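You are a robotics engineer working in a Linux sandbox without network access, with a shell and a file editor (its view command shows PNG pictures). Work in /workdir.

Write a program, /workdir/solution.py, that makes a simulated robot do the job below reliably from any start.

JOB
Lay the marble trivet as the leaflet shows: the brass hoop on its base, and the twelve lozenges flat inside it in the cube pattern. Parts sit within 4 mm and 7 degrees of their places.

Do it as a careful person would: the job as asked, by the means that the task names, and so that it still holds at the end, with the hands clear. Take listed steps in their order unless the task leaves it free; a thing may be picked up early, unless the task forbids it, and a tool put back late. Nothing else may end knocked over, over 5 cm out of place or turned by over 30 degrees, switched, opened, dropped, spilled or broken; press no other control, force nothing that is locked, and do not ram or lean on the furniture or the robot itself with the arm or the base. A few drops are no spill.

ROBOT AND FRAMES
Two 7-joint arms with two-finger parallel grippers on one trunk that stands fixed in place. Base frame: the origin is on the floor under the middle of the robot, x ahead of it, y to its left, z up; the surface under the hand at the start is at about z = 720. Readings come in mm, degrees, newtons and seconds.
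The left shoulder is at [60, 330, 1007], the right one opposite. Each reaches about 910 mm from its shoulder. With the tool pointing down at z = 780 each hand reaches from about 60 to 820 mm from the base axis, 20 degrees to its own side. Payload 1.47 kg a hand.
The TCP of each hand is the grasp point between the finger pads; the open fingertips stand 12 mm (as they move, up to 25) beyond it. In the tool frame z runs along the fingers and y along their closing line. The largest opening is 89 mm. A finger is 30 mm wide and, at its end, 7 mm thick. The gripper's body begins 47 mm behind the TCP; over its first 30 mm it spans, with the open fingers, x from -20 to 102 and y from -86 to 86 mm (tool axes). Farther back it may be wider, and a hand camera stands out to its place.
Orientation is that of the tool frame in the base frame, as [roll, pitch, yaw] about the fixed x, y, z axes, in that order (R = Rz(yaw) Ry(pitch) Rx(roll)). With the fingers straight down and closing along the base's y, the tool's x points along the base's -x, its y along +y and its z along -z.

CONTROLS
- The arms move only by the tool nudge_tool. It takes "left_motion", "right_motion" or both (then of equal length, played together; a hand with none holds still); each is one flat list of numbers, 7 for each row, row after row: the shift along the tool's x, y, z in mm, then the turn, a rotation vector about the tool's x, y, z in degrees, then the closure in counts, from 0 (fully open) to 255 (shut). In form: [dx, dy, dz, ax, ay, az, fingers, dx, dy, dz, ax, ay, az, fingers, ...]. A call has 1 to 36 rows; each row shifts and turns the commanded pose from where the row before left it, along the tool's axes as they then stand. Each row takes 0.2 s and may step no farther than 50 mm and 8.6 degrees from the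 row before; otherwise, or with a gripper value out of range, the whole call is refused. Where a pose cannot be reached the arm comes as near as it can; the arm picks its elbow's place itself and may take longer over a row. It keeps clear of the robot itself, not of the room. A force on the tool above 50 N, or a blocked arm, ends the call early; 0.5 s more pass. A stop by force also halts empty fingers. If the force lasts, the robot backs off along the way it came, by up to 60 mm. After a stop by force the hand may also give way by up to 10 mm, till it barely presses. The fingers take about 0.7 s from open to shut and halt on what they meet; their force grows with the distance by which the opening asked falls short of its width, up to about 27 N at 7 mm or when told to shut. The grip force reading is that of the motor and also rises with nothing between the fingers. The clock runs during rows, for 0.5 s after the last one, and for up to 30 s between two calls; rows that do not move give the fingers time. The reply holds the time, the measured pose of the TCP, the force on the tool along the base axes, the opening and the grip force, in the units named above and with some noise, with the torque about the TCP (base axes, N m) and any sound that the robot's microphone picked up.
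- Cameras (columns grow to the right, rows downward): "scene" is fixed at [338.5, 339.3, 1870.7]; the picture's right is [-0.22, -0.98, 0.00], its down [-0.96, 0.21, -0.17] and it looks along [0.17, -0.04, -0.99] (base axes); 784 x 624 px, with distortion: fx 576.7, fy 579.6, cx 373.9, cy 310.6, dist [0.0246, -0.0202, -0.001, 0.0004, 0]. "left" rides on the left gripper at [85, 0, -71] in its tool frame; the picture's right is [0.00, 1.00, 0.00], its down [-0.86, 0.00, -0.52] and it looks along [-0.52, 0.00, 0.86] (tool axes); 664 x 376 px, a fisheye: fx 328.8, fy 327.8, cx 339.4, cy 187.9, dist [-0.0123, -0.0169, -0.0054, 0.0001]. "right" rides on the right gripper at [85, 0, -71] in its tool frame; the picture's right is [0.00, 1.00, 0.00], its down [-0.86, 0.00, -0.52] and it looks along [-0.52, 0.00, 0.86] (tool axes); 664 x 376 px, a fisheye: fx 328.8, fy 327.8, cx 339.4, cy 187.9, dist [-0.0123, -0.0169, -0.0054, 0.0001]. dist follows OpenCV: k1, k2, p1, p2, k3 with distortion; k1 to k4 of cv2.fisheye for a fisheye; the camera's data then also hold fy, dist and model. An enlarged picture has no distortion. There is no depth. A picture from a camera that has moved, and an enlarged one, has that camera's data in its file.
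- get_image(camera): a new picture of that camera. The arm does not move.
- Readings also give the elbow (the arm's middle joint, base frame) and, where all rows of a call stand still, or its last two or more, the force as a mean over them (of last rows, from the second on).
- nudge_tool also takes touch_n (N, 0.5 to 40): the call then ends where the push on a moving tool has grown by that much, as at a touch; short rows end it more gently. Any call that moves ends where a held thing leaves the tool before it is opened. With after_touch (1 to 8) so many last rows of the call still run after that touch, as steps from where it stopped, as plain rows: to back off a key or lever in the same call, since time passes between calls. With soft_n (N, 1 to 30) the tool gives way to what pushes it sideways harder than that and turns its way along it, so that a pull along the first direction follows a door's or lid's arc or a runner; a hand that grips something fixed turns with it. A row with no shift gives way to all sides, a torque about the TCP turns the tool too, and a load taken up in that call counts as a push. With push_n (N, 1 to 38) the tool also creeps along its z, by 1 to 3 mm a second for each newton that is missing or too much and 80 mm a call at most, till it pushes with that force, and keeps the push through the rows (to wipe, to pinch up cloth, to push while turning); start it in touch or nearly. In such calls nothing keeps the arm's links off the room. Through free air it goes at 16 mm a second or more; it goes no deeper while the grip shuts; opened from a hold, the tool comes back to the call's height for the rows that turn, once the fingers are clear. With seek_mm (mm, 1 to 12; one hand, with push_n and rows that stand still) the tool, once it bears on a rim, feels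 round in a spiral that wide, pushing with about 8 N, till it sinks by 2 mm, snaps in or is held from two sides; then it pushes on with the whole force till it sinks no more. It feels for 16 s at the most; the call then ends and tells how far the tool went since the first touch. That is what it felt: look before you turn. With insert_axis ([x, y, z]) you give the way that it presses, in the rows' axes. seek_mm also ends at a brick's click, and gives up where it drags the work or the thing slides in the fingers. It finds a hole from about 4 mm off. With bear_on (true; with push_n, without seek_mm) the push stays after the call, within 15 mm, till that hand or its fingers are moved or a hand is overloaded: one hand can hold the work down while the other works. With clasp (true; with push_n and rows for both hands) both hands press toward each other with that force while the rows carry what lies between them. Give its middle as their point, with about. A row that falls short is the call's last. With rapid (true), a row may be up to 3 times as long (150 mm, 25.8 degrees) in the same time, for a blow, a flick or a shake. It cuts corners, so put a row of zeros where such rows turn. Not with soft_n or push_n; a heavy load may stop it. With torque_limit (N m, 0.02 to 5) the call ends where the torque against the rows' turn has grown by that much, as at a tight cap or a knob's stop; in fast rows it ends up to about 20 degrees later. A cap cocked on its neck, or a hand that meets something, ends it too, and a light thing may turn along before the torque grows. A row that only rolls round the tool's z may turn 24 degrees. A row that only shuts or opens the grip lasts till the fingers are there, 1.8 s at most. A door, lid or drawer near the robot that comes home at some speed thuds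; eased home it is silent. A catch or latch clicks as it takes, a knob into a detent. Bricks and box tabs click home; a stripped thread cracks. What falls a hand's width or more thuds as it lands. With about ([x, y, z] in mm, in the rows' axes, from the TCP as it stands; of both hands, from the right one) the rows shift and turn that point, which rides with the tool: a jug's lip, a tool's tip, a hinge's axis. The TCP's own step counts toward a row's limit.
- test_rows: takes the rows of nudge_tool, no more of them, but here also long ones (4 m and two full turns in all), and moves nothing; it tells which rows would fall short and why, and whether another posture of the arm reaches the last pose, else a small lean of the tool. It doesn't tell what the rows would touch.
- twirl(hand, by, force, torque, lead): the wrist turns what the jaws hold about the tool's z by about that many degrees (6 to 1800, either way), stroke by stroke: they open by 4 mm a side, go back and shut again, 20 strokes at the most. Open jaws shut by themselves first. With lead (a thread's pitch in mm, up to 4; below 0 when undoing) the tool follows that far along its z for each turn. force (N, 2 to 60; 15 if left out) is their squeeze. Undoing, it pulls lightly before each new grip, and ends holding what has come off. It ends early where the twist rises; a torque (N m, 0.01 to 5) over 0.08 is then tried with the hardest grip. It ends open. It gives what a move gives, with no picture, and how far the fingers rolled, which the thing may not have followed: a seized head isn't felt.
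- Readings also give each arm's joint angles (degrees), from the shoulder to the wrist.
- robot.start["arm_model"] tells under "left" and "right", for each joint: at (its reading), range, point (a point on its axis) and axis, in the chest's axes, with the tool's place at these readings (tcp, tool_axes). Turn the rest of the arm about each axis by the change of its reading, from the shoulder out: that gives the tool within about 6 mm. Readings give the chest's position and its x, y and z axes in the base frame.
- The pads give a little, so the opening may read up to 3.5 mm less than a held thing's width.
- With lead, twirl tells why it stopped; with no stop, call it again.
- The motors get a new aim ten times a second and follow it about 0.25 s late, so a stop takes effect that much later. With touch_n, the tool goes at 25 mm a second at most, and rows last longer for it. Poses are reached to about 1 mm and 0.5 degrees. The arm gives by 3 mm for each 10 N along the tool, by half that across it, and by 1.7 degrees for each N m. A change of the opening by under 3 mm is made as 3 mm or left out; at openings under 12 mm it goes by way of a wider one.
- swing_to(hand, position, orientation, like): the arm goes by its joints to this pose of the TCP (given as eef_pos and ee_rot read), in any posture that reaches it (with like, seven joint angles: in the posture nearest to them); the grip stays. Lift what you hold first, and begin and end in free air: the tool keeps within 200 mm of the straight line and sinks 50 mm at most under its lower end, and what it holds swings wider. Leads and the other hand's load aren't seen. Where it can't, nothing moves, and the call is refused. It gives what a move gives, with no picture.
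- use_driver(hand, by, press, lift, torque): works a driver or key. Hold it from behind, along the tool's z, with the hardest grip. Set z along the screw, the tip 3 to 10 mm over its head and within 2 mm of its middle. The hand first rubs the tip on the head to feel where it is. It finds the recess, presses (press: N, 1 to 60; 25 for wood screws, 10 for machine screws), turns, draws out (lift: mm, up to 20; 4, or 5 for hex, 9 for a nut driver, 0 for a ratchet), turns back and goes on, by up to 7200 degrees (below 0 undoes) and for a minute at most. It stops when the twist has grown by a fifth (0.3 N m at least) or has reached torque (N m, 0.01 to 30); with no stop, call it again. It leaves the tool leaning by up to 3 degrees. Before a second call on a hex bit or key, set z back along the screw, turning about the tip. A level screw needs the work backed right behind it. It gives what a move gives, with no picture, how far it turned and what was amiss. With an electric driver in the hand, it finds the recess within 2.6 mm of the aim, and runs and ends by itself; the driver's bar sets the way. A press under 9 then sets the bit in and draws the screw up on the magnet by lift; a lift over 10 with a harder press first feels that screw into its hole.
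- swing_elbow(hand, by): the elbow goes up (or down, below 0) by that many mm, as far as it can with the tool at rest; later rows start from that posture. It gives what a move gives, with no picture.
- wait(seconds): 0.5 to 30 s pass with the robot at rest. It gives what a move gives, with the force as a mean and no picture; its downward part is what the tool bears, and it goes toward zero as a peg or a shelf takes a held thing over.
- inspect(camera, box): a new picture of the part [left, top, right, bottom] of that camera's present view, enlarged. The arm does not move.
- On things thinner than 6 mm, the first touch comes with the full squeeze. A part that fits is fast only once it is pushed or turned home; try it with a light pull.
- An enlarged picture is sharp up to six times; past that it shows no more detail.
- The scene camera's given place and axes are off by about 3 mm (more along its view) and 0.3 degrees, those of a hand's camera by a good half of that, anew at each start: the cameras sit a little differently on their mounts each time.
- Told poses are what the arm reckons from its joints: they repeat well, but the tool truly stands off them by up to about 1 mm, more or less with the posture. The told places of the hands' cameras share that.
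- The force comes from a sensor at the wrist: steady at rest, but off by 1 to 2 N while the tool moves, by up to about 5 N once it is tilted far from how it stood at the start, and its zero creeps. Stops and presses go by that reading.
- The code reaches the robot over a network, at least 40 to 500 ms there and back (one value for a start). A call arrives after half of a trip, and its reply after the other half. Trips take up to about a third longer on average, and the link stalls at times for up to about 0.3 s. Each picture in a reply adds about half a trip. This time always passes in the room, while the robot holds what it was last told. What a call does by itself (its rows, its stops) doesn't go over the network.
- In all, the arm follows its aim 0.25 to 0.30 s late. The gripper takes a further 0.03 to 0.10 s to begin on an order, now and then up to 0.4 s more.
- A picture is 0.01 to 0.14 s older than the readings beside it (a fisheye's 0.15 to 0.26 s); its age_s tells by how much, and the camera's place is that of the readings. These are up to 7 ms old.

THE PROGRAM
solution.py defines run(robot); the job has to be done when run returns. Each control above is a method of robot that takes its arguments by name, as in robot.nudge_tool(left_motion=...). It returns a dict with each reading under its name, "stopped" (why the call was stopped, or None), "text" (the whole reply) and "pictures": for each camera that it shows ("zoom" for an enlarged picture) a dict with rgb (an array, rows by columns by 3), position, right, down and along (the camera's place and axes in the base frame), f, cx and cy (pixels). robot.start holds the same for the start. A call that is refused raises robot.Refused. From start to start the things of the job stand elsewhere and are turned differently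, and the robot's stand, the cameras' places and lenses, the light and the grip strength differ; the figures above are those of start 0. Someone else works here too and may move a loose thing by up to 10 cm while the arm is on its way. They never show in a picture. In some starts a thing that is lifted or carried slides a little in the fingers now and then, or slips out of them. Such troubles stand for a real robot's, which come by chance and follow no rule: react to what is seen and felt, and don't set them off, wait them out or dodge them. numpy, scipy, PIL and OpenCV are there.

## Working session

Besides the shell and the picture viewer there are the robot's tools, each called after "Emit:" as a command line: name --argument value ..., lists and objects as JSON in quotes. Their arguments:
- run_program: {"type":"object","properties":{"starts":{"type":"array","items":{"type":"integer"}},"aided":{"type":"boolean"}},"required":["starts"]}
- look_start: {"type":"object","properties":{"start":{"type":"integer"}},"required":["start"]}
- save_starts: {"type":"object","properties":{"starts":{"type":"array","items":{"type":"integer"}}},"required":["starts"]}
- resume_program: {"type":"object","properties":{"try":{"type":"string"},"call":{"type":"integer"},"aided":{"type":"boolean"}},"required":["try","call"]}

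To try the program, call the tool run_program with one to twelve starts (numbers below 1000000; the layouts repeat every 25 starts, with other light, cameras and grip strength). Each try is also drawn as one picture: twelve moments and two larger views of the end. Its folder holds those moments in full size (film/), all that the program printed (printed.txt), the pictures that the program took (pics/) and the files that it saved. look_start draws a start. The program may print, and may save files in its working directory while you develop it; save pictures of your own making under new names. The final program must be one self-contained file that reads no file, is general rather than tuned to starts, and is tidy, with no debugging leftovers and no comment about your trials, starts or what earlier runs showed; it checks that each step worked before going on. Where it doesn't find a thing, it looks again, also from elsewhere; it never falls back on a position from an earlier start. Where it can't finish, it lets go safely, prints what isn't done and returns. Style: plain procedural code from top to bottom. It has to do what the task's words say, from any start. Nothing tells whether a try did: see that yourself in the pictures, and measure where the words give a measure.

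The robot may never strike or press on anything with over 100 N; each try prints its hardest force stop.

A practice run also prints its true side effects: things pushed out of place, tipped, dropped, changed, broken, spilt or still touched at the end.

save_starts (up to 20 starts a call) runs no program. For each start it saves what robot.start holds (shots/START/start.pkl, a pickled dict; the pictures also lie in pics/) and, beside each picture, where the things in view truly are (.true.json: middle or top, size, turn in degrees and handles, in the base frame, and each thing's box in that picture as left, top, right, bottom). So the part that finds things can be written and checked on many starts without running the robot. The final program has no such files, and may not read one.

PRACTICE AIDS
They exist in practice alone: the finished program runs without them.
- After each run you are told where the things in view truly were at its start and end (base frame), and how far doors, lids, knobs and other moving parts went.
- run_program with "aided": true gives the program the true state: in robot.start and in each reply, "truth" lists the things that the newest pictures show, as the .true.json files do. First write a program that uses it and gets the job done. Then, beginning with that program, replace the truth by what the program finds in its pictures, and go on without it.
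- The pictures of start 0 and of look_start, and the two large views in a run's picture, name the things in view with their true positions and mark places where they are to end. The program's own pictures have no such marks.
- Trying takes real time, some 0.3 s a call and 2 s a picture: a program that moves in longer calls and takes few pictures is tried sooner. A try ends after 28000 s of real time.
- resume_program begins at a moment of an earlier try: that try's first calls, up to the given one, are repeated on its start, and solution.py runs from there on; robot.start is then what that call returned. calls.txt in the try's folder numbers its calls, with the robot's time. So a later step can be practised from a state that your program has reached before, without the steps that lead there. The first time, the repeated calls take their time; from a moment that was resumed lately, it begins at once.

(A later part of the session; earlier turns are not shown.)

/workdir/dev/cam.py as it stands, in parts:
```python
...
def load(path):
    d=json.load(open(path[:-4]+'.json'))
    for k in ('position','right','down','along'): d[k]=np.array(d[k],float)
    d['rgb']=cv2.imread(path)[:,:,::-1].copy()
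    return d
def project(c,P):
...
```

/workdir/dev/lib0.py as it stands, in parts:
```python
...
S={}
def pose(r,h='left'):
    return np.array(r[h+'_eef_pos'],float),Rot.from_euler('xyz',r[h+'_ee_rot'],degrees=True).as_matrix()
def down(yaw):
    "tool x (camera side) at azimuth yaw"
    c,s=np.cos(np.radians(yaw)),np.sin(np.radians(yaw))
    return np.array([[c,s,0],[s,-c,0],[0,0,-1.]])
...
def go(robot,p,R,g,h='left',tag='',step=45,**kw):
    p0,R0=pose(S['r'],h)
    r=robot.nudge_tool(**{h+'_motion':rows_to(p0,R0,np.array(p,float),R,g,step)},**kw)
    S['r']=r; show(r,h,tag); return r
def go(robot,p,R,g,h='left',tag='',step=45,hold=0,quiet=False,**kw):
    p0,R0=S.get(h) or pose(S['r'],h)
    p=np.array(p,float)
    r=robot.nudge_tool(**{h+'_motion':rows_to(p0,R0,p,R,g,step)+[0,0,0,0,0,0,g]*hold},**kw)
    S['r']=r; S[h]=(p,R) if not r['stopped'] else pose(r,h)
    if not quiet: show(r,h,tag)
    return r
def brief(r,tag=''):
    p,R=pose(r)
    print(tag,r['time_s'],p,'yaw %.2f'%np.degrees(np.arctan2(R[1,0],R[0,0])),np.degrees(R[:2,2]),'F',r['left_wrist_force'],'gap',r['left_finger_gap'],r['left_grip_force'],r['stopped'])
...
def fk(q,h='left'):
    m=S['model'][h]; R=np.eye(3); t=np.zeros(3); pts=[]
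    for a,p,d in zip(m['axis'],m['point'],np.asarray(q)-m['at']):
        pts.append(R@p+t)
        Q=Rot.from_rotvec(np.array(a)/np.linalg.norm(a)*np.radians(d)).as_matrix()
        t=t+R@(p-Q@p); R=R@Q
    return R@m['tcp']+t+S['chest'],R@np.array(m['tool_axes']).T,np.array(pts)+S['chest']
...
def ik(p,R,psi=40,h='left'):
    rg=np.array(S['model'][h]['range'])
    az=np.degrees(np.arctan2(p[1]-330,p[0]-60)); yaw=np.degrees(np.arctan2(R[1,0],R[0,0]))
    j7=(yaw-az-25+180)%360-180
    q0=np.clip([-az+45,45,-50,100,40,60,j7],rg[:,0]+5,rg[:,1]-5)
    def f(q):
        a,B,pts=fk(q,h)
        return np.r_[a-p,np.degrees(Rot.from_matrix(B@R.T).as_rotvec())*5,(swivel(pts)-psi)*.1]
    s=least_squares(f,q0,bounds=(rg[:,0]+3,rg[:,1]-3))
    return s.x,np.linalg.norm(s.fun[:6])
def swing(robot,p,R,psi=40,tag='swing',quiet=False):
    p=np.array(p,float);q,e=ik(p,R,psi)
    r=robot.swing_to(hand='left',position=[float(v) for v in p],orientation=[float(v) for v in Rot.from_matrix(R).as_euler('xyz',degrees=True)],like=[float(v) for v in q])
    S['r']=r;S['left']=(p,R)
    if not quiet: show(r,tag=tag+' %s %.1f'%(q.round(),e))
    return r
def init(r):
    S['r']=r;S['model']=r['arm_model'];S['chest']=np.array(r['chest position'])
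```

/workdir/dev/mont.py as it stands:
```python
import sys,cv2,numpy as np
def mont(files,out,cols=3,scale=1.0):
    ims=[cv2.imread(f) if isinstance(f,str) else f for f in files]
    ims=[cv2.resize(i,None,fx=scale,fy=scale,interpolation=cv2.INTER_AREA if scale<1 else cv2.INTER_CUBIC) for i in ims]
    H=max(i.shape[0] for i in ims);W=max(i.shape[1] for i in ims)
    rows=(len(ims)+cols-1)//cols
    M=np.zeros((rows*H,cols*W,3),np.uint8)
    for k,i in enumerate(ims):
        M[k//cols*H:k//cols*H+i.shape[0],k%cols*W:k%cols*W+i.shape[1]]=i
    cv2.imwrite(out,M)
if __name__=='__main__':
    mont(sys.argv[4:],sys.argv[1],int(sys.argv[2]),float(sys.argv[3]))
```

View /workdir/dev/a.png

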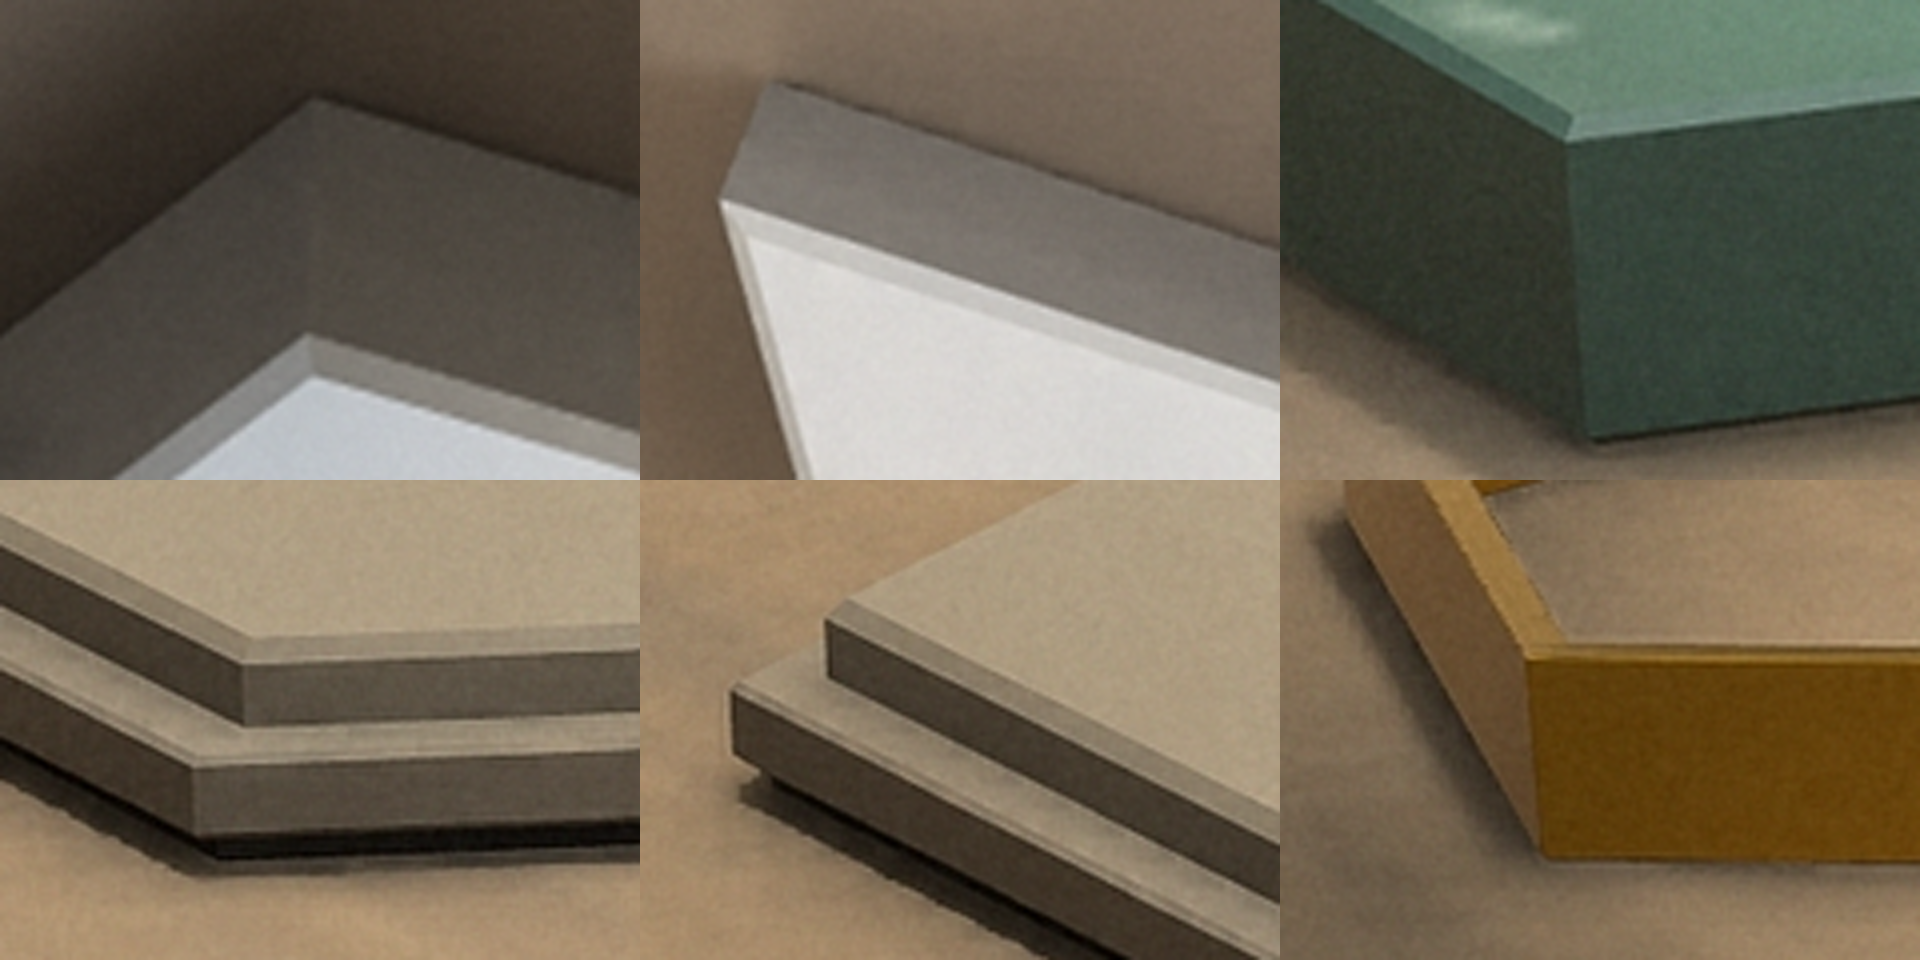

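```bash
cd /workdir; cat > dev/vis.py <<'E'
import numpy as np, cv2
from scipy.spatial.transform import Rotation as Rot
from cam import project, load
def frame(x,y,z,yaw):
    T=np.eye(4);T[:3,:3]=Rot.from_euler('z',yaw,degrees=True).as_matrix();T[:3,3]=x,y,z;return T
def yaw_of(T): return np.degrees(np.arctan2(T[1,0],T[0,0]))
def apply(T,P): return np.asarray(P)@T[:3,:3].T+T[:3,3]
def rhombus(h): return np.array([[2*h,0],[0,h/np.cos(np.pi/6)],[-2*h,0],[0,-h/np.cos(np.pi/6)]])
def hexagon(a): return a/np.cos(np.pi/6)*np.array([[np.cos(t),np.sin(t)] for t in np.arange(6)*np.pi/3])
def ring(poly,z,seen='always',piece=6.):
    """short pieces: start(3), end(3), normal(3) of a face that must look at the camera"""
    out=[]
    for a,b in zip(poly,np.roll(poly,-1,0)):
        L=np.linalg.norm(b-a);d=(b-a)/L;n=np.array([d[1],-d[0]])
        face={'always':[0,0,1],'outer':[*n,-.08],'inner':[*-n,-.08],'bevel':[*n,.8]}[seen]
        t=np.linspace(1.5,L-1.5,max(2,int(L/piece))+1)
        out+=[[*(a+d*u),z,*(a+d*v),z,*face] for u,v in zip(t,t[1:])]
    return np.array(out)
def lozenge(h=17.02,b=.8):
    return np.vstack([ring(rhombus(h-b),10),ring(rhombus(h),10-b,'bevel'),ring(rhombus(h),0,'outer')])
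def hoop(i=69.6,o=72.6,c=.3):
    return np.vstack([ring(hexagon(i),13,piece=9),ring(hexagon(o),13-c,piece=9),ring(hexagon(i),0,'inner',9),ring(hexagon(o),0,'outer',9)])
def base(s=69.,o=74.6,b=1.2):
    return np.vstack([ring(hexagon(s-b),12,piece=9),ring(hexagon(s),12-b,'bevel',9),ring(hexagon(s),7,'outer',9),ring(hexagon(o),6.6,piece=9),ring(hexagon(o),2,'outer',9)])
def tone(pic):
    if 'tone' not in pic:
        l=np.log(cv2.GaussianBlur(pic['rgb'].astype(np.float32),(0,0),.6)+25)
        pic['tone']=np.dstack([l.mean(2),l[...,0]-l[...,2],1.5*(l[...,1]-(l[...,0]+l[...,2])/2)])
    return pic['tone']
def moved(T,d):
    M=T.copy();M[:3,:3]=Rot.from_rotvec(d[3:],degrees=True).as_matrix()@T[:3,:3];M[:3,3]+=d[:3];return M
def edge_peaks(pic,model,T,reach,hidden=None):
    A,B=apply(T,model[:,:3]),apply(T,model[:,3:6]);M=(A+B)/2
    a,b=project(pic,A),project(pic,B)
    H,W=pic['rgb'].shape[:2]
    ok=np.einsum('ij,ij->i',model[:,6:]@T[:3,:3].T,pic['position']-M)>0
    for p in (a,b): ok&=(p>3).all(1)&(p<[W-4,H-4]).all(1)
    if hidden is not None: ok&=~hidden(A)&~hidden(B)
    idx=np.flatnonzero(ok)
    if len(idx)<4: return None
    a,b,M=a[ok],b[ok],M[ok]
    n=(b-a)[:,::-1]*[1,-1];n/=np.linalg.norm(n,axis=1,keepdims=True)
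    m=project(pic,M);J=np.zeros((len(M),6))
    for k,e in enumerate(np.eye(3)):
        J[:,k]=((project(pic,M+.1*e)-m)*n).sum(1)*10
    J[:,3:]=np.cross(M-T[:3,3],J[:,:3])*np.pi/180
    px=np.linalg.norm(J[:,:3],axis=1).mean()
    s=np.arange(-np.ceil(reach*px+3),np.ceil(reach*px+3)+.1,.5)
    u=np.linspace(0,1,16)[None,:,None,None]
    g=(a[:,None,None]+(b-a)[:,None,None]*u+n[:,None,None]*s[None,None,:,None]).astype(np.float32).reshape(-1,len(s),2)
    v=cv2.remap(tone(pic),g,None,cv2.INTER_LINEAR,borderMode=cv2.BORDER_REPLICATE).reshape(len(a),16,len(s),3).mean(1)
    g=np.linalg.norm(v[:,4:]-v[:,:-4],axis=2);s=s[2:-2]
    l,c,r=g[:,:-2],g[:,1:-1],g[:,2:]
    peak=np.where((c>l)&(c>=r),c,0)
    where=s[1:-1]+.25*(l-r)/np.minimum(l+r-2*c,-1e-9)
    top=np.argsort(-peak,axis=1)[:,:8]
    peak=np.take_along_axis(peak,top,1);where=np.take_along_axis(where,top,1)
    floor=.03+.12*peak[:,:1]
    return J,where,peak**2/(peak**2+floor**2),px,idx
def fit(pic,model,T,spread,hidden=None,dbg=None):
    spread=np.array(spread,float);free=spread>0;rng=np.random.default_rng(0);T0=T
    total=np.zeros(6);size=np.linalg.norm(model[:,:2],axis=1).mean()
    width=spread.copy()
    for stage in range(3):
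        reach=2*max(width[:3].max(),np.radians(width[3:].max())*size)+1
        got=edge_peaks(pic,model,T,reach,hidden)
        if got is None: return T,0.,0.
        J,where,w,px,idx=got;J=J[:,free]
        tol=max(.8,reach*px/8) if stage<2 else .8
        grid=np.arange(-reach*px-3,reach*px+3,.25)
        table=(w[:,None]*np.exp(-.5*((grid[None,:,None]-where[:,None])/tol)**2)).max(2)
        rows=np.arange(len(J))
        def score(D):
            k=np.clip(np.rint((D@J.T-grid[0])*4).astype(int),0,len(grid)-1)
            return table[rows,k].sum(1)-.25*(((D+total[free])/spread[free])**2).sum(1)
        D=rng.normal(size=(3000,free.sum()))*width[free];D[0]=0
        for _ in range(6):
            best=D[np.argsort(-score(D))[:60]]
            D=np.vstack([best,best[rng.integers(60,size=1200)]+.5*(best[rng.integers(60,size=1200)]-best[rng.integers(60,size=1200)])])
        d=D[np.argmax(score(D))]
        for _ in range(6):
            off=where-(J@d)[:,None];like=w*np.exp(-.5*(off/tol)**2);k=like.argmax(1)
            q=like[rows,k]/(.5*tol)**2
            d=d+np.linalg.solve(J.T@(J*q[:,None])+np.diag(1/spread[free]**2),J.T@(q*off[rows,k])-(d+total[free])/spread[free]**2)
        step=np.zeros(6);step[free]=d;total+=step;T=moved(T,step)
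        width=np.minimum(spread,np.maximum(width*.4,[.5,.5,.5,.4,.4,.4]))
    if dbg is not None: dbg.update(off=off[rows,k]/px,like=like[rows,k],idx=idx,px=px,J=got[0]/px)
    return T,like[rows,k].mean(),np.sqrt((q*off[rows,k]**2).sum()/q.sum())/px
def draw(pic,model,T,im=None,k=2,idx=None,col=(0,0,255)):
    if im is None: im=cv2.resize(pic['rgb'][:,:,::-1],None,fx=k,fy=k,interpolation=cv2.INTER_CUBIC)
    m=model if idx is None else model[idx]
    for p in project(pic,apply(T,(m[:,:3]+m[:,3:6])/2)):
        cv2.circle(im,tuple(np.rint(((p+.5)*k-.5)*16).astype(int)),20,col,-1,cv2.LINE_AA,4)
    return im
E
cd dev; cat > t1.py <<'E'
from vis import *
import glob,time
from mont import mont
np.set_printoptions(precision=2,suppress=True,linewidth=200)
fs=sorted(glob.glob('../runs/008_start0/pics/*zoom.png'))
ims=[]
for f,m,T in [(f,base(),frame(605,330,720,90)) for f in fs[23:27]]+[(f,lozenge(),frame(500,91,720,40)) for f in fs[27:31]]+[(f,hoop(),frame(416,569,720,109)) for f in fs[31:]]:
    p=load(f);d={};t=time.time()
    T,q,rms=fit(p,m,T,[2.5,2.5,2,.3,.3,2],dbg=d)
    key=np.round(m[d['idx'],2]+np.sign(m[d['idx'],8])*0+np.linalg.norm(m[d['idx'],6:8],axis=1)*.01,2)
    print(T[:3,3],'%.2f'%yaw_of(T),np.degrees(T[:2,2]),'q %.2f rms %.3f px %.1f t %.2f'%(q,rms,d['px'],time.time()-t),{float(k):(round(float(np.average(d['off'][key==k],weights=d['like'][key==k]+1e-9)),2),round(float(d['like'][key==k].mean()),1)) for k in np.unique(key)})
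    ims.append(draw(p,m,T,idx=d['idx']))
mont([ims[0][:900,200:1150],ims[4][400:1300,200:1150],ims[8][:900,300:1250]],'a.png',3,.7)
E
python3 t1.py
```

```text
[609.25 331.11 716.01] 89.91 [ 0.54 -0.35] q 0.54 rms 0.178 px 2.8 t 0.17 {6.6: (0.08, 0.7), 10.81: (-0.02, 0.6), 12.0: (-0.21, 0.2)}
[607.93 327.37 716.61] 90.01 [ 0.41 -0.  ] q 0.51 rms 0.175 px 2.8 t 0.12 {6.6: (0.15, 0.4), 10.81: (-0.01, 0.5), 12.0: (-0.12, 0.6)}
[604.38 325.62 716.08] 90.07 [-0.24 -0.28] q 0.54 rms 0.171 px 2.8 t 0.07 {6.6: (0.05, 0.6), 10.81: (0.04, 0.8), 12.0: (-0.26, 0.2)}
[601.94 328.03 716.25] 90.01 [ 0.61 -0.52] q 0.57 rms 0.204 px 2.8 t 0.08 {6.6: (0.15, 0.6), 10.81: (-0.02, 0.7), 12.0: (-0.2, 0.4)}
[496.2   89.59 716.8 ] 40.32 [ 0.3  -0.04] q 0.55 rms 0.040 px 9.5 t 0.06 {0.01: (0.0, 0.9), 9.21: (0.01, 0.8), 10.0: (-0.07, 0.2)}
[498.82  86.79 716.97] 40.21 [-0.22  0.33] q 0.55 rms 0.037 px 9.5 t 0.05 {0.01: (0.0, 0.9), 9.21: (0.01, 0.7), 10.0: (-0.04, 0.3)}
[502.91  88.68 716.52] 40.22 [-0.1  0.2] q 0.57 rms 0.029 px 9.3 t 0.08 {0.01: (0.01, 0.9), 9.21: (-0.0, 0.9), 10.0: (-0.19, 0.0)}
[503.8   92.64 716.75] 40.40 [-0.36  0.11] q 0.54 rms 0.039 px 9.4 t 0.05 {0.01: (0.0, 0.9), 9.21: (0.01, 0.8), 10.0: (-0.06, 0.2)}
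[419.86 570.12 716.48] 109.25 [0.28 0.02] q 0.83 rms 0.149 px 2.7 t 0.13 {0.01: (-0.21, 0.7), 12.7: (0.06, 0.9), 13.0: (0.05, 0.9)}
[419.33 566.6  716.67] 109.46 [ 0.11 -0.01] q 0.86 rms 0.124 px 2.8 t 0.07 {0.01: (-0.17, 0.8), 12.7: (0.07, 0.9), 13.0: (0.05, 0.9)}
[415.94 565.3  716.61] 109.43 [-0.01 -0.06] q 0.83 rms 0.142 px 2.8 t 0.07 {0.01: (-0.17, 0.7), 12.7: (0.1, 0.8), 13.0: (0.02, 0.9)}
```

```bash
cd /workdir; cat >> dev/lib0.py <<'E'
import sys
def fproj(c,P):
    q=(np.asarray(P,float)-c['position'])@np.array([c['right'],c['down'],c['along']]).T
    r=np.hypot(q[...,0],q[...,1])+1e-9; t=np.arctan2(r,q[...,2]); k=c['dist']
    td=t*(1+k[0]*t**2+k[1]*t**4+k[2]*t**6+k[3]*t**8)
    return np.stack([c['cx']+c['f']*q[...,0]/r*td,c['cy']+c['fy']*q[...,1]/r*td],-1)
def zoom(robot,centre,rad):
    p,R=pose(S['r']);c=dict(robot.start['pictures']['left'])
    c['position']=p+R@[85,0,-71];c['right']=R[:,1];c['down']=R@[-.856,0,-.517];c['along']=R@[-.517,0,.856]
    a=np.arange(12)*np.pi/6
    uv=fproj(c,np.array(centre)+rad*np.c_[np.cos(a),np.sin(a),0*a])
    lo=np.clip(uv.min(0),0,[663,375]);hi=np.clip(uv.max(0),0,[663,375])
    return robot.inspect(camera='left',box=[int(lo[0]),int(lo[1]),int(hi[0]),int(hi[1])])['pictures']['zoom']
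def zscene(robot,centre,half):
    c=robot.start['pictures']['scene']
    q=(np.asarray(centre,float)-c['position'])@np.array([c['right'],c['down'],c['along']]).T
    u,v=c['cx']+c['f']*q[0]/q[2],c['cy']+c['f']*q[1]/q[2];h=half*c['f']/q[2]
    return robot.inspect(camera='scene',box=[int(max(0,u-h)),int(max(0,v-.8*h)),int(min(783,u+h)),int(min(623,v+.8*h))])['pictures']['zoom']
def u(a): return np.array([np.cos(np.radians(a)),np.sin(np.radians(a)),0])
E
cat dev/lib0.py > solution.py; cat >> solution.py <<'E'
def run(robot):
    init(robot.start)
    r=go(robot,[400,-500,1100],down(180),0,'right',quiet=True)
    r=swing(robot,[550,330,950],down(150),quiet=True)
    for c,rad,yaw,hs in [((605,330,730),95,180,(0,40,110)),((605,330,730),95,60,(0,40,110)),((580,136,728),42,60,(-45,-10,50)),((469,279,728),42,152,(-45,-10,50)),((454,556,728),95,141,(0,40,110))]:
        for h in hs:
            z=820+h
            r=swing(robot,np.array([c[0],c[1],z])+u(yaw)*((z+71-730)*.45-85),down(yaw),quiet=True)
            robot.wait(seconds=.5)
            zoom(robot,c,rad)
    # hoop: wall with outward normal at 141+30
    a=141+30-60*3  # wall facing away
    for a in (141+30+60*k for k in range(6)):
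        print(a%360)
    a=291
    W=np.array([454,556,0])+71.1*u(a); R=down(a+90)
    r=swing(robot,W+[0,0,800],R)
    r=go(robot,W+[0,0,765],R,190,hold=3)
    r=go(robot,W+[0,0,733+25-7.5],R,190,step=3,touch_n=3)
    r=go(robot,W+[0,0,733+25-7.5],R,255,hold=5)
    zscene(robot,[454,556,750],130)
    r=go(robot,W+[0,0,775],R,255,step=5,hold=3);print(r['left_wrist_torque'])
    zscene(robot,[454,556,750],130)
    robot.get_image(camera='left')
    r=robot.wait(seconds=10);brief(r)
    zscene(robot,[454,556,750],130)
E
```

```text
(no output)
```

Emit:
run_program --starts '[3]'

```text
start 3: the program ran to its end; ended at 80 s after 57 calls; force stops 0; side effects: tv hoop is still touched; picture: runs/009_start3/film.png
truly, at the start (base frame, mm): brass hoop middle [454.0, 556.0, 726.0], turned 141.0 degrees; marble lozenge middle [654.0, -105.0, 725.0], turned 178.0 degrees; marble lozenge middle [469.0, 279.0, 725.0], turned 152.0 degrees; marble lozenge middle [780.0, 30.0, 725.0], turned 97.0 degrees; marble lozenge middle [580.0, 136.0, 725.0], turned -121.0 degrees; marble lozenge middle [349.0, 265.0, 725.0], turned 3.0 degrees; marble lozenge middle [849.0, 656.0, 725.0], turned -110.0 degrees; marble lozenge middle [516.0, -32.0, 725.0], turned -76.0 degrees; marble lozenge middle [621.0, 505.0, 725.0], turned 168.0 degrees; marble lozenge middle [656.0, 145.0, 725.0], turned -83.0 degrees; marble lozenge middle [690.0, 618.0, 725.0], turned 56.0 degrees; marble lozenge middle [751.0, 337.0, 725.0], turned 80.0 degrees; marble lozenge middle [306.0, 86.0, 725.0], turned 130.0 degrees; trivet base middle [605.0, 330.0, 726.0], turned -90.0 degrees
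truly, at the end (base frame, mm): brass hoop middle [454.0, 556.0, 747.0], turned 141.0 degrees; marble lozenge middle [654.0, -105.0, 725.0], turned 178.0 degrees; marble lozenge middle [466.0, 269.0, 725.0], turned 149.0 degrees; marble lozenge middle [780.0, 30.0, 725.0], turned 97.0 degrees; marble lozenge middle [580.0, 136.0, 725.0], turned -121.0 degrees; marble lozenge middle [349.0, 265.0, 725.0], turned 3.0 degrees; marble lozenge middle [849.0, 656.0, 725.0], turned -110.0 degrees; marble lozenge middle [516.0, -32.0, 725.0], turned -76.0 degrees; marble lozenge middle [621.0, 505.0, 725.0], turned 168.0 degrees; marble lozenge middle [656.0, 145.0, 725.0], turned -83.0 degrees; marble lozenge middle [690.0, 618.0, 725.0], turned 56.0 degrees; marble lozenge middle [751.0, 337.0, 725.0], turned 80.0 degrees; marble lozenge middle [306.0, 86.0, 725.0], turned 130.0 degrees; trivet base middle [605.0, 330.0, 726.0], turned -90.0 degrees; leaflet middle [889.0, 310.0, 853.0], turned -90.0 degrees
171
231
291
351
51
111
swing [ 51.  41. -75. 129.  53.  53. -37.] 0.0 t 60.2 [479.6 489.8 800.5] yaw 21.00 z [-0.17  0.15] F [-0.3, 0.0, -0.1] gap 88.8 0.1 q [50.1, 38.9, -73.2, 129.1, 50.6, 50.8, -35.4] [224.0, 212.2, 1226.1] None
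 t 61.7 [478.7 489.6 764.9] yaw 21.00 z [ 0.01 -0.32] F [-0.3, -0.2, 0.0] gap 22.4 0.0 q [44.7, 41.0, -65.9, 129.1, 55.4, 47.0, -38.4] [241.9, 218.3, 1214.1] None
 t 63.4 [479.3 489.7 750.2] yaw 20.90 z [ 0.01 -0.32] F [-0.2, 0.1, -0.1] gap 22.4 0.0 q [42.5, 42.3, -63.0, 128.7, 57.4, 45.7, -39.6] [250.0, 218.9, 1208.1] None
 t 65.6 [479.1 489.5 750.3] yaw 20.90 z [ 0.01 -0.32] F [-0.1, -0.4, 0.9] gap 2.8 25.1 q [42.6, 42.3, -63.0, 128.8, 57.5, 45.7, -39.6] [250.0, 218.9, 1208.1] None
 t 68.2 [479.4 489.9 775.2] yaw 21.00 z [0.09 0.04] F [-0.1, -0.1, -1.7] gap 3.2 25.7 q [46.6, 40.6, -68.2, 129.3, 54.4, 48.0, -37.6] [237.1, 214.0, 1216.9] None
[-0.09, -0.06, -0.01]
 79.4 [479.4 489.9 775.1] yaw 21.00 [0.09 0.04] F [-0.5, 0.0, -1.5] gap 3.2 25.4 None
```

```bash
cd /workdir; python3 dev/mont.py dev/a.png 4 0.6 $(ls runs/009_start3/pics/*.png | tail -4)
```

```text
(no output)
```

View /workdir/dev/a.png

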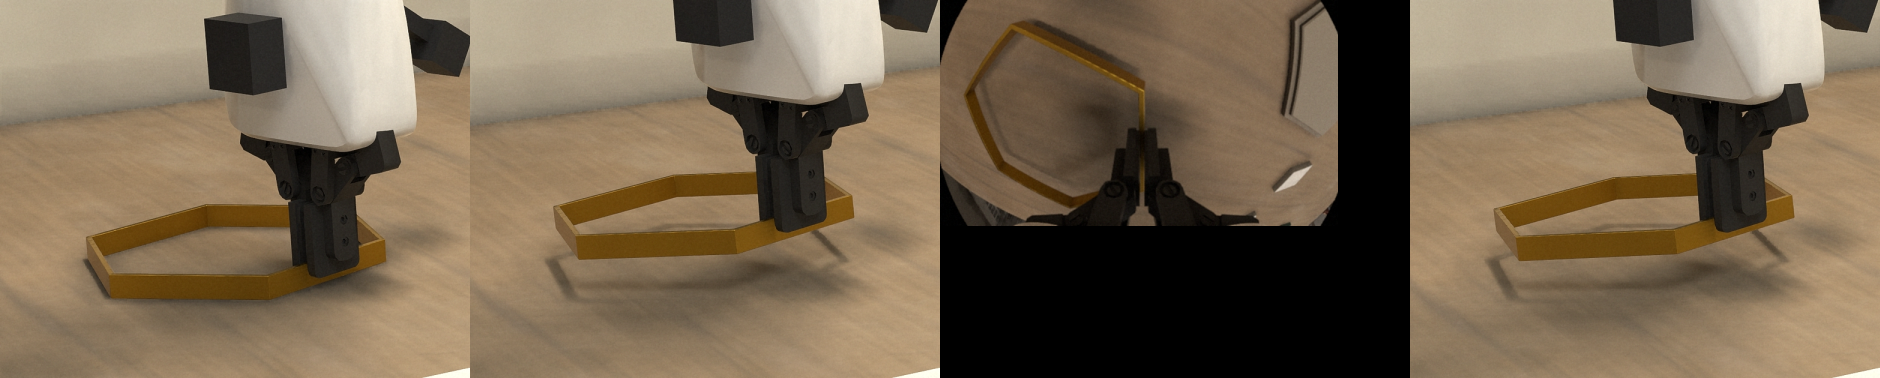

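```bash
cd /workdir/dev; cat > t2.py <<'E'
from vis import *
import glob,time
from scipy.optimize import least_squares
from mont import mont
np.set_printoptions(precision=3,suppress=True,linewidth=200)
def loz(p): return np.vstack([ring(rhombus(p[0]-p[1]),p[3]),ring(rhombus(p[0]),p[3]-p[2],'bevel'),ring(rhombus(p[0]),0,'outer')])
def hp(p): return np.vstack([ring(hexagon(p[0]),p[2],piece=9),ring(hexagon(p[1]),p[2],piece=9),ring(hexagon(p[0]),0,'inner',9),ring(hexagon(p[1]),0,'outer',9)])
def bs(p): return np.vstack([ring(hexagon(p[0]-p[1]),12,piece=9),ring(hexagon(p[0]),12-p[2],'bevel',9),ring(hexagon(p[0]),p[4],'outer',9),ring(hexagon(p[3]),p[4],piece=9),ring(hexagon(p[3]),p[5],'outer',9)])
fs=sorted(glob.glob('../runs/009_start3/pics/*zoom.png'))[:15]
f8=sorted(glob.glob('../runs/008_start0/pics/*zoom.png'))
sets=[('base',bs,[69,1.2,1.2,74.5,7,2],[(fs[:3],frame(605,330,720,90)),(fs[3:6],frame(605,330,720,90))]),
('loz',loz,[17.02,.8,.8,10],[(fs[6:9],frame(580,136,720,59)),(fs[9:12],frame(466,269,720,149))]),
('hoop',hp,[69.6,72.6,13],[(fs[12:15],frame(454,556,720,141))])]
for name,M,p,groups in sets:
  p=np.array(p,float)
  for it in range(3):
    obs=[];Ts=[]
    for gi,(files,T0) in enumerate(groups):
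      for f in files:
        pic=load(f);d={};m=M(p)
        T,q,rms=fit(pic,m,T0,[4,4,2.5,.3,.3,2],dbg=d)
        if it==2: print(name,T[:3,3],'%.2f q %.2f rms %.3f'%(yaw_of(T),q,rms),pic['position'])
        T,q,rms=fit(pic,m,T,[.3,.3,.3,.3,.3,.3],dbg=d)
        obs.append((pic,T,d,gi))
    # per-picture free pose, dims free, first dim fixed
    def res(x):
        m1=M(np.r_[p[0],x[:len(p)-1]]);out=[]
        for k,(pic,T,d,gi) in enumerate(obs):
            i=d['idx'];a,b=project(pic,apply(T,m[i,:3])),project(pic,apply(T,m[i,3:6]))
            n=(b-a)[:,::-1]*[1,-1];n/=np.linalg.norm(n,axis=1,keepdims=True)
            T1=moved(T,x[len(p)-1+6*k:][:6]);a1,b1=project(pic,apply(T1,m1[i,:3])),project(pic,apply(T1,m1[i,3:6]))
            out.append((((a1+b1-a-b)/2*n).sum(1)-d['off']*d['px'])*np.sqrt(d['like']))
        return np.r_[np.concatenate(out),(x[:len(p)-1]-p[1:])*.1]
    s=least_squares(res,np.r_[p[1:],np.zeros(6*len(obs))],loss='soft_l1',f_scale=.3)
    p[1:]=s.x[:len(p)-1];print(p)
E
python3 t2.py
```

```text
[69.     1.13   1.672 74.276  6.52   1.951]
[69.     1.112  1.818 74.107  6.463  1.538]
base [603.097 328.901 718.02 ] 90.00 q 0.64 rms 0.084 [532.4 330.2 890.7]
base [602.926 328.998 717.646] 90.05 q 0.70 rms 0.091 [514.  330.4 929.9]
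base [602.763 329.033 717.894] 90.06 q 0.77 rms 0.077 [ 483.1  330.2 1000.5]
base [604.28  331.803 718.001] 90.03 q 0.61 rms 0.099 [641.1 393.  890.8]
base [604.219 331.984 717.751] 90.08 q 0.67 rms 0.099 [649.9 408.2 930.6]
base [604.396 332.054 717.58 ] 90.05 q 0.72 rms 0.092 [ 666.1  435.5 1000.2]
[69.     1.118  1.817 74.085  6.454  1.393]
[17.02   0.635  0.897  9.821]
[17.02   0.514  0.612  9.643]
loz [579.04  137.248 717.709] 58.68 q 0.92 rms 0.012 [606.2 181.9 845. ]
loz [578.928 137.082 717.551] 58.69 q 0.81 rms 0.014 [614.1 194.3 880.3]
loz [578.719 137.39  717.397] 58.68 q 0.84 rms 0.014 [628.  218.5 939.8]
loz [465.789 279.486 720.808] 151.86 q 0.71 rms 0.043 [423.  303.3 845.3]
loz [466.685 278.766 719.143] 151.87 q 0.69 rms 0.029 [408.6 310.7 880.5]
loz [464.067 269.223 719.633] 149.46 q 0.72 rms 0.022 [384.7 324.2 940.4]
[17.02   0.508  0.625  9.572]
[69.6   72.549 12.248]
[69.6   72.555 12.012]
hoop [452.009 555.716 718.526] 140.74 q 0.93 rms 0.063 [397.4 601.2 890.7]
hoop [452.031 555.665 718.283] 140.75 q 0.94 rms 0.049 [383.9 612.7 930.4]
hoop [452.369 554.511 718.241] 140.71 q 0.86 rms 0.109 [371.6 593.6 856.5]
[69.6   72.555 11.991]
```

```bash
cd /workdir; sed -n 28,50p runs/009_start3/calls.txt | tr '\n' ';'; ls runs/009_start3/pics/*.png | tr '\n' ' '; for f in $(ls runs/009_start3/pics/*zoom.json | sed -n 10,16p); do cat $f; echo; done; python3 dev/mont.py dev/a.png 6 0.45 $(ls runs/009_start3/pics/*zoom.png | sed -n 10,15p)
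```

```text
28 31.8 s wait;29 32.0 s inspect;30 34.4 s swing_to;31 35.5 s wait;32 35.8 s inspect;33 37.0 s swing_to;34 38.2 s wait;35 38.4 s inspect;36 42.8 s swing_to;37 44.0 s wait;38 44.1 s inspect;39 48.3 s swing_to;40 49.5 s wait;41 49.7 s inspect;42 51.0 s swing_to;43 52.1 s wait;44 52.3 s inspect;45 55.6 s swing_to;46 56.8 s wait;47 56.9 s inspect;48 60.2 s swing_to;49 61.7 s nudge_tool;50 63.4 s nudge_tool;runs/009_start3/pics/000_left.png runs/009_start3/pics/000_right.png runs/009_start3/pics/000_scene.png runs/009_start3/pics/006_zoom.png runs/009_start3/pics/010_zoom.png runs/009_start3/pics/013_zoom.png runs/009_start3/pics/017_zoom.png runs/009_start3/pics/020_zoom.png runs/009_start3/pics/024_zoom.png runs/009_start3/pics/027_zoom.png runs/009_start3/pics/031_zoom.png runs/009_start3/pics/034_zoom.png runs/009_start3/pics/038_zoom.png runs/009_start3/pics/041_zoom.png runs/009_start3/pics/045_zoom.png runs/009_start3/pics/049_zoom.png runs/009_start3/pics/052_zoom.png runs/009_start3/pics/056_zoom.png runs/009_start3/pics/062_zoom.png runs/009_start3/pics/065_zoom.png runs/009_start3/pics/066_left.png runs/009_start3/pics/069_zoom.png {"position": [423.0, 303.3, 845.3], "right": [0.4702, 0.8826, 0.0004], "down": [0.7558, -0.4029, 0.5164], "along": [0.4559, -0.2424, -0.8564], "f": 937.7, "cx": 335.0, "cy": 510.3, "age_s": 0.207}
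{"position": [408.6, 310.7, 880.5], "right": [0.47, 0.8826, -0.0], "down": [0.7559, -0.4026, 0.5161], "along": [0.4556, -0.2426, -0.8565], "f": 1251.0, "cx": 333.5, "cy": 533.6, "age_s": 0.209}
{"position": [384.7, 324.2, 940.4], "right": [0.4678, 0.8838, -0.005], "down": [0.7564, -0.3974, 0.5195], "along": [0.4572, -0.2468, -0.8544], "f": 1771.4, "cx": 333.9, "cy": 583.1, "age_s": 0.182}
{"position": [397.4, 601.2, 890.7], "right": [0.6286, 0.7777, -0.003], "down": [0.6677, -0.5377, 0.5149], "along": [0.3989, -0.3257, -0.8572], "f": 526.6, "cx": 329.0, "cy": 450.5, "age_s": 0.185}
{"position": [383.9, 612.7, 930.4], "right": [0.6288, 0.7776, -0.003], "down": [0.6674, -0.5378, 0.515], "along": [0.3988, -0.3259, -0.8572], "f": 673.7, "cx": 331.6, "cy": 491.2, "age_s": 0.204}
{"position": [371.6, 593.6, 856.5], "right": [0.6009, 0.7444, -0.2912], "down": [0.5967, -0.1755, 0.783], "along": [0.5318, -0.6443, -0.5496], "f": 282.3, "cx": 58.5, "cy": 605.2, "age_s": 0.197}
{"position": [64.9, -552.1, 1042.3], "right": [0.8096, -0.587, 0.0], "down": [-0.14, -0.1931, -0.9711], "along": [0.5701, 0.7862, -0.2385], "f": 3520.9, "cx": 1408.5, "cy": 270.6, "age_s": 0.023}
```

View /workdir/dev/a.png

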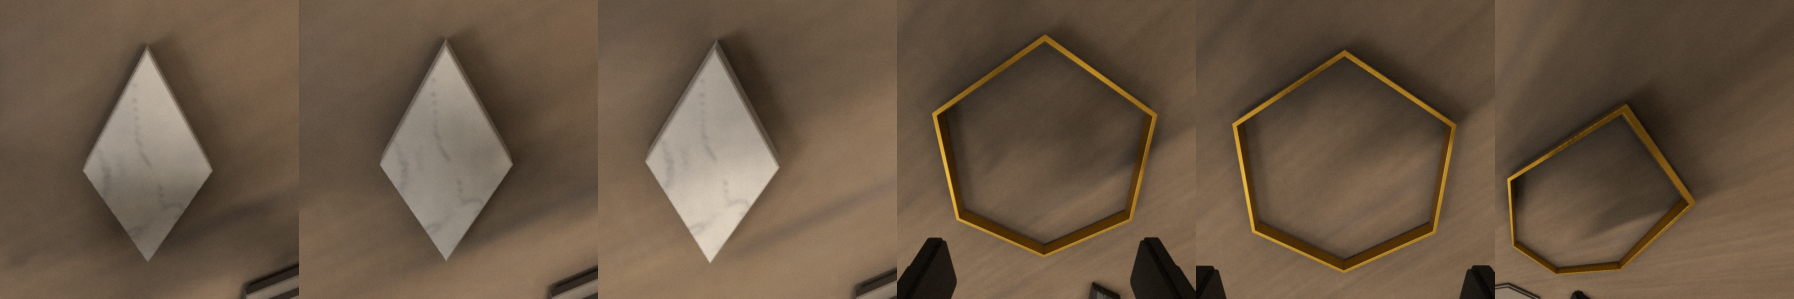

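```bash
cd /workdir/dev; python3 - <<'E'
from lib0 import *
import pickle
init(pickle.load(open('../shots/3/start.pkl','rb')))
for c,yaw,hs in [((469,279,728),152,(-45,-10,50)),((454,556,728),141,(0,40,110))]:
  for h in hs:
    z=820+h;p=np.array([c[0],c[1],z])+u(yaw)*((z+71-730)*.45-85)
    q,e=ik(p,down(yaw));print(p,q.round(),round(e,1),fk(q)[2][3].round())
E
```

```text
[497.96 263.6  775.  ] [ 78.  43. -71. 130.  57.  50. 121.] 0.0 [ 151.  132. 1210.]
[484.05 271.   810.  ] [ 86.  40. -80. 133.  53.  53. 122.] 0.0 [ 125.  138. 1225.]
[460.21 283.67 870.  ] [-80. -38.  82. 136.  45.  60. 125.] 0.0 [  80.  148. 1242.]
[463.75 548.1  820.  ] [ 44.  41. -77. 126.  51.  55.  77.] 0.0 [ 240.  228. 1221.]
[449.76 559.43 860.  ] [ 48.  39. -85. 126.  46.  60.  77.] 0.0 [ 223.  226. 1233.]
[425.28 579.25 930.  ] [-126.  -36.   81.  124.   39.   68.   77.] 0.0 [ 200.  225. 1248.]
```

```bash
cd /workdir/dev; sed -i 's/    s=least_squares(f,q0,bounds=(rg\[:,0\]+3,rg\[:,1\]-3))/    rg[1,0]=5;rg[2,1]=20;rg[4,0]=-20\n    s=least_squares(f,q0,bounds=(rg[:,0]+3,rg[:,1]-3))/' lib0.py
python3 - <<'E'
s=open('t2.py').read()
a=s.index('sets=');b=s.index('for name,M')
new='''z=sorted(glob.glob('../runs/004_start3/pics/*zoom.png'))
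sets=[('base',bs,[69,1.2,1.2,74.3,7,2],[(z[:1],frame(605,330,720,90)),(fs[:6],frame(605,330,720,90)),(f8[23:27],frame(605,330,718,90))]),
('loz',loz,[17.0,.6,.6,10],[(f8[27:31],frame(500,91,718,40)),(z[3:4],frame(306,86,720,130))]),
('hoop',hp,[69.6,72.6,13],[(z[1:2],frame(454,556,720,141)),(f8[31:],frame(416,569,718,109))])]
'''
s=s[:a]+new+s[b:]
s=s.replace("        T,q,rms=fit(pic,m,T0,[4,4,2.5,.3,.3,2],dbg=d)","        T,q,rms=fit(pic,m,T0,[4,4,2.5,.3,.3,2],dbg=d)")
s=s.replace("print(p)","(it==2) and print(p)")
open('t3.py','w').write(s)
E
python3 t3.py
```

```text
base [601.567 326.451 713.798] 90.13 q 0.53 rms 0.113 [  64.9 -552.1 1042.3]
base [603.082 328.908 717.92 ] 90.00 q 0.64 rms 0.084 [532.4 330.2 890.7]
base [602.905 328.999 717.56 ] 90.05 q 0.71 rms 0.089 [514.  330.4 929.9]
base [602.722 329.031 717.86 ] 90.06 q 0.75 rms 0.086 [ 483.1  330.2 1000.5]
base [604.291 331.817 717.903] 90.03 q 0.61 rms 0.099 [641.1 393.  890.8]
base [604.234 332.001 717.662] 90.08 q 0.66 rms 0.104 [649.9 408.2 930.6]
base [604.415 332.081 717.553] 90.04 q 0.71 rms 0.098 [ 666.1  435.5 1000.2]
base [608.663 331.43  716.778] 89.80 q 0.73 rms 0.099 [550.4 330.6 890.6]
base [608.062 327.333 716.85 ] 90.08 q 0.69 rms 0.110 [577.1 378.  890.6]
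base [604.843 326.476 717.055] 90.07 q 0.74 rms 0.101 [632.5 377.9 890.4]
base [602.056 328.42  717.206] 90.01 q 0.78 rms 0.087 [659.8 330.8 890.8]
[69.     1.111  1.54  74.045  6.623  1.315]
loz [496.174  89.574 716.54 ] 40.37 q 0.73 rms 0.026 [564.8  91.3 845.9]
loz [498.757  86.621 716.306] 40.15 q 0.82 rms 0.024 [533.3 147.4 845.3]
loz [502.87   88.788 716.732] 40.22 q 0.85 rms 0.031 [467.  147.2 845.8]
loz [503.794  92.615 716.548] 40.45 q 0.75 rms 0.023 [435.7  90.4 846. ]
loz [304.955  85.988 713.449] 129.90 q 0.76 rms 0.037 [  64.9 -552.1 1042.3]
[17.     0.487  0.638  9.831]
hoop [450.058 549.917 712.275] 140.90 q 0.86 rms 0.085 [  64.9 -552.1 1042.3]
hoop [419.775 570.118 716.918] 109.26 q 0.89 rms 0.111 [361.1 559.9 890.6]
hoop [419.3   566.636 717.105] 109.45 q 0.92 rms 0.069 [388.2 607.4 890.5]
hoop [415.938 565.328 717.054] 109.42 q 0.90 rms 0.080 [443.8 607.9 890.7]
[69.6   72.419 12.489]
```

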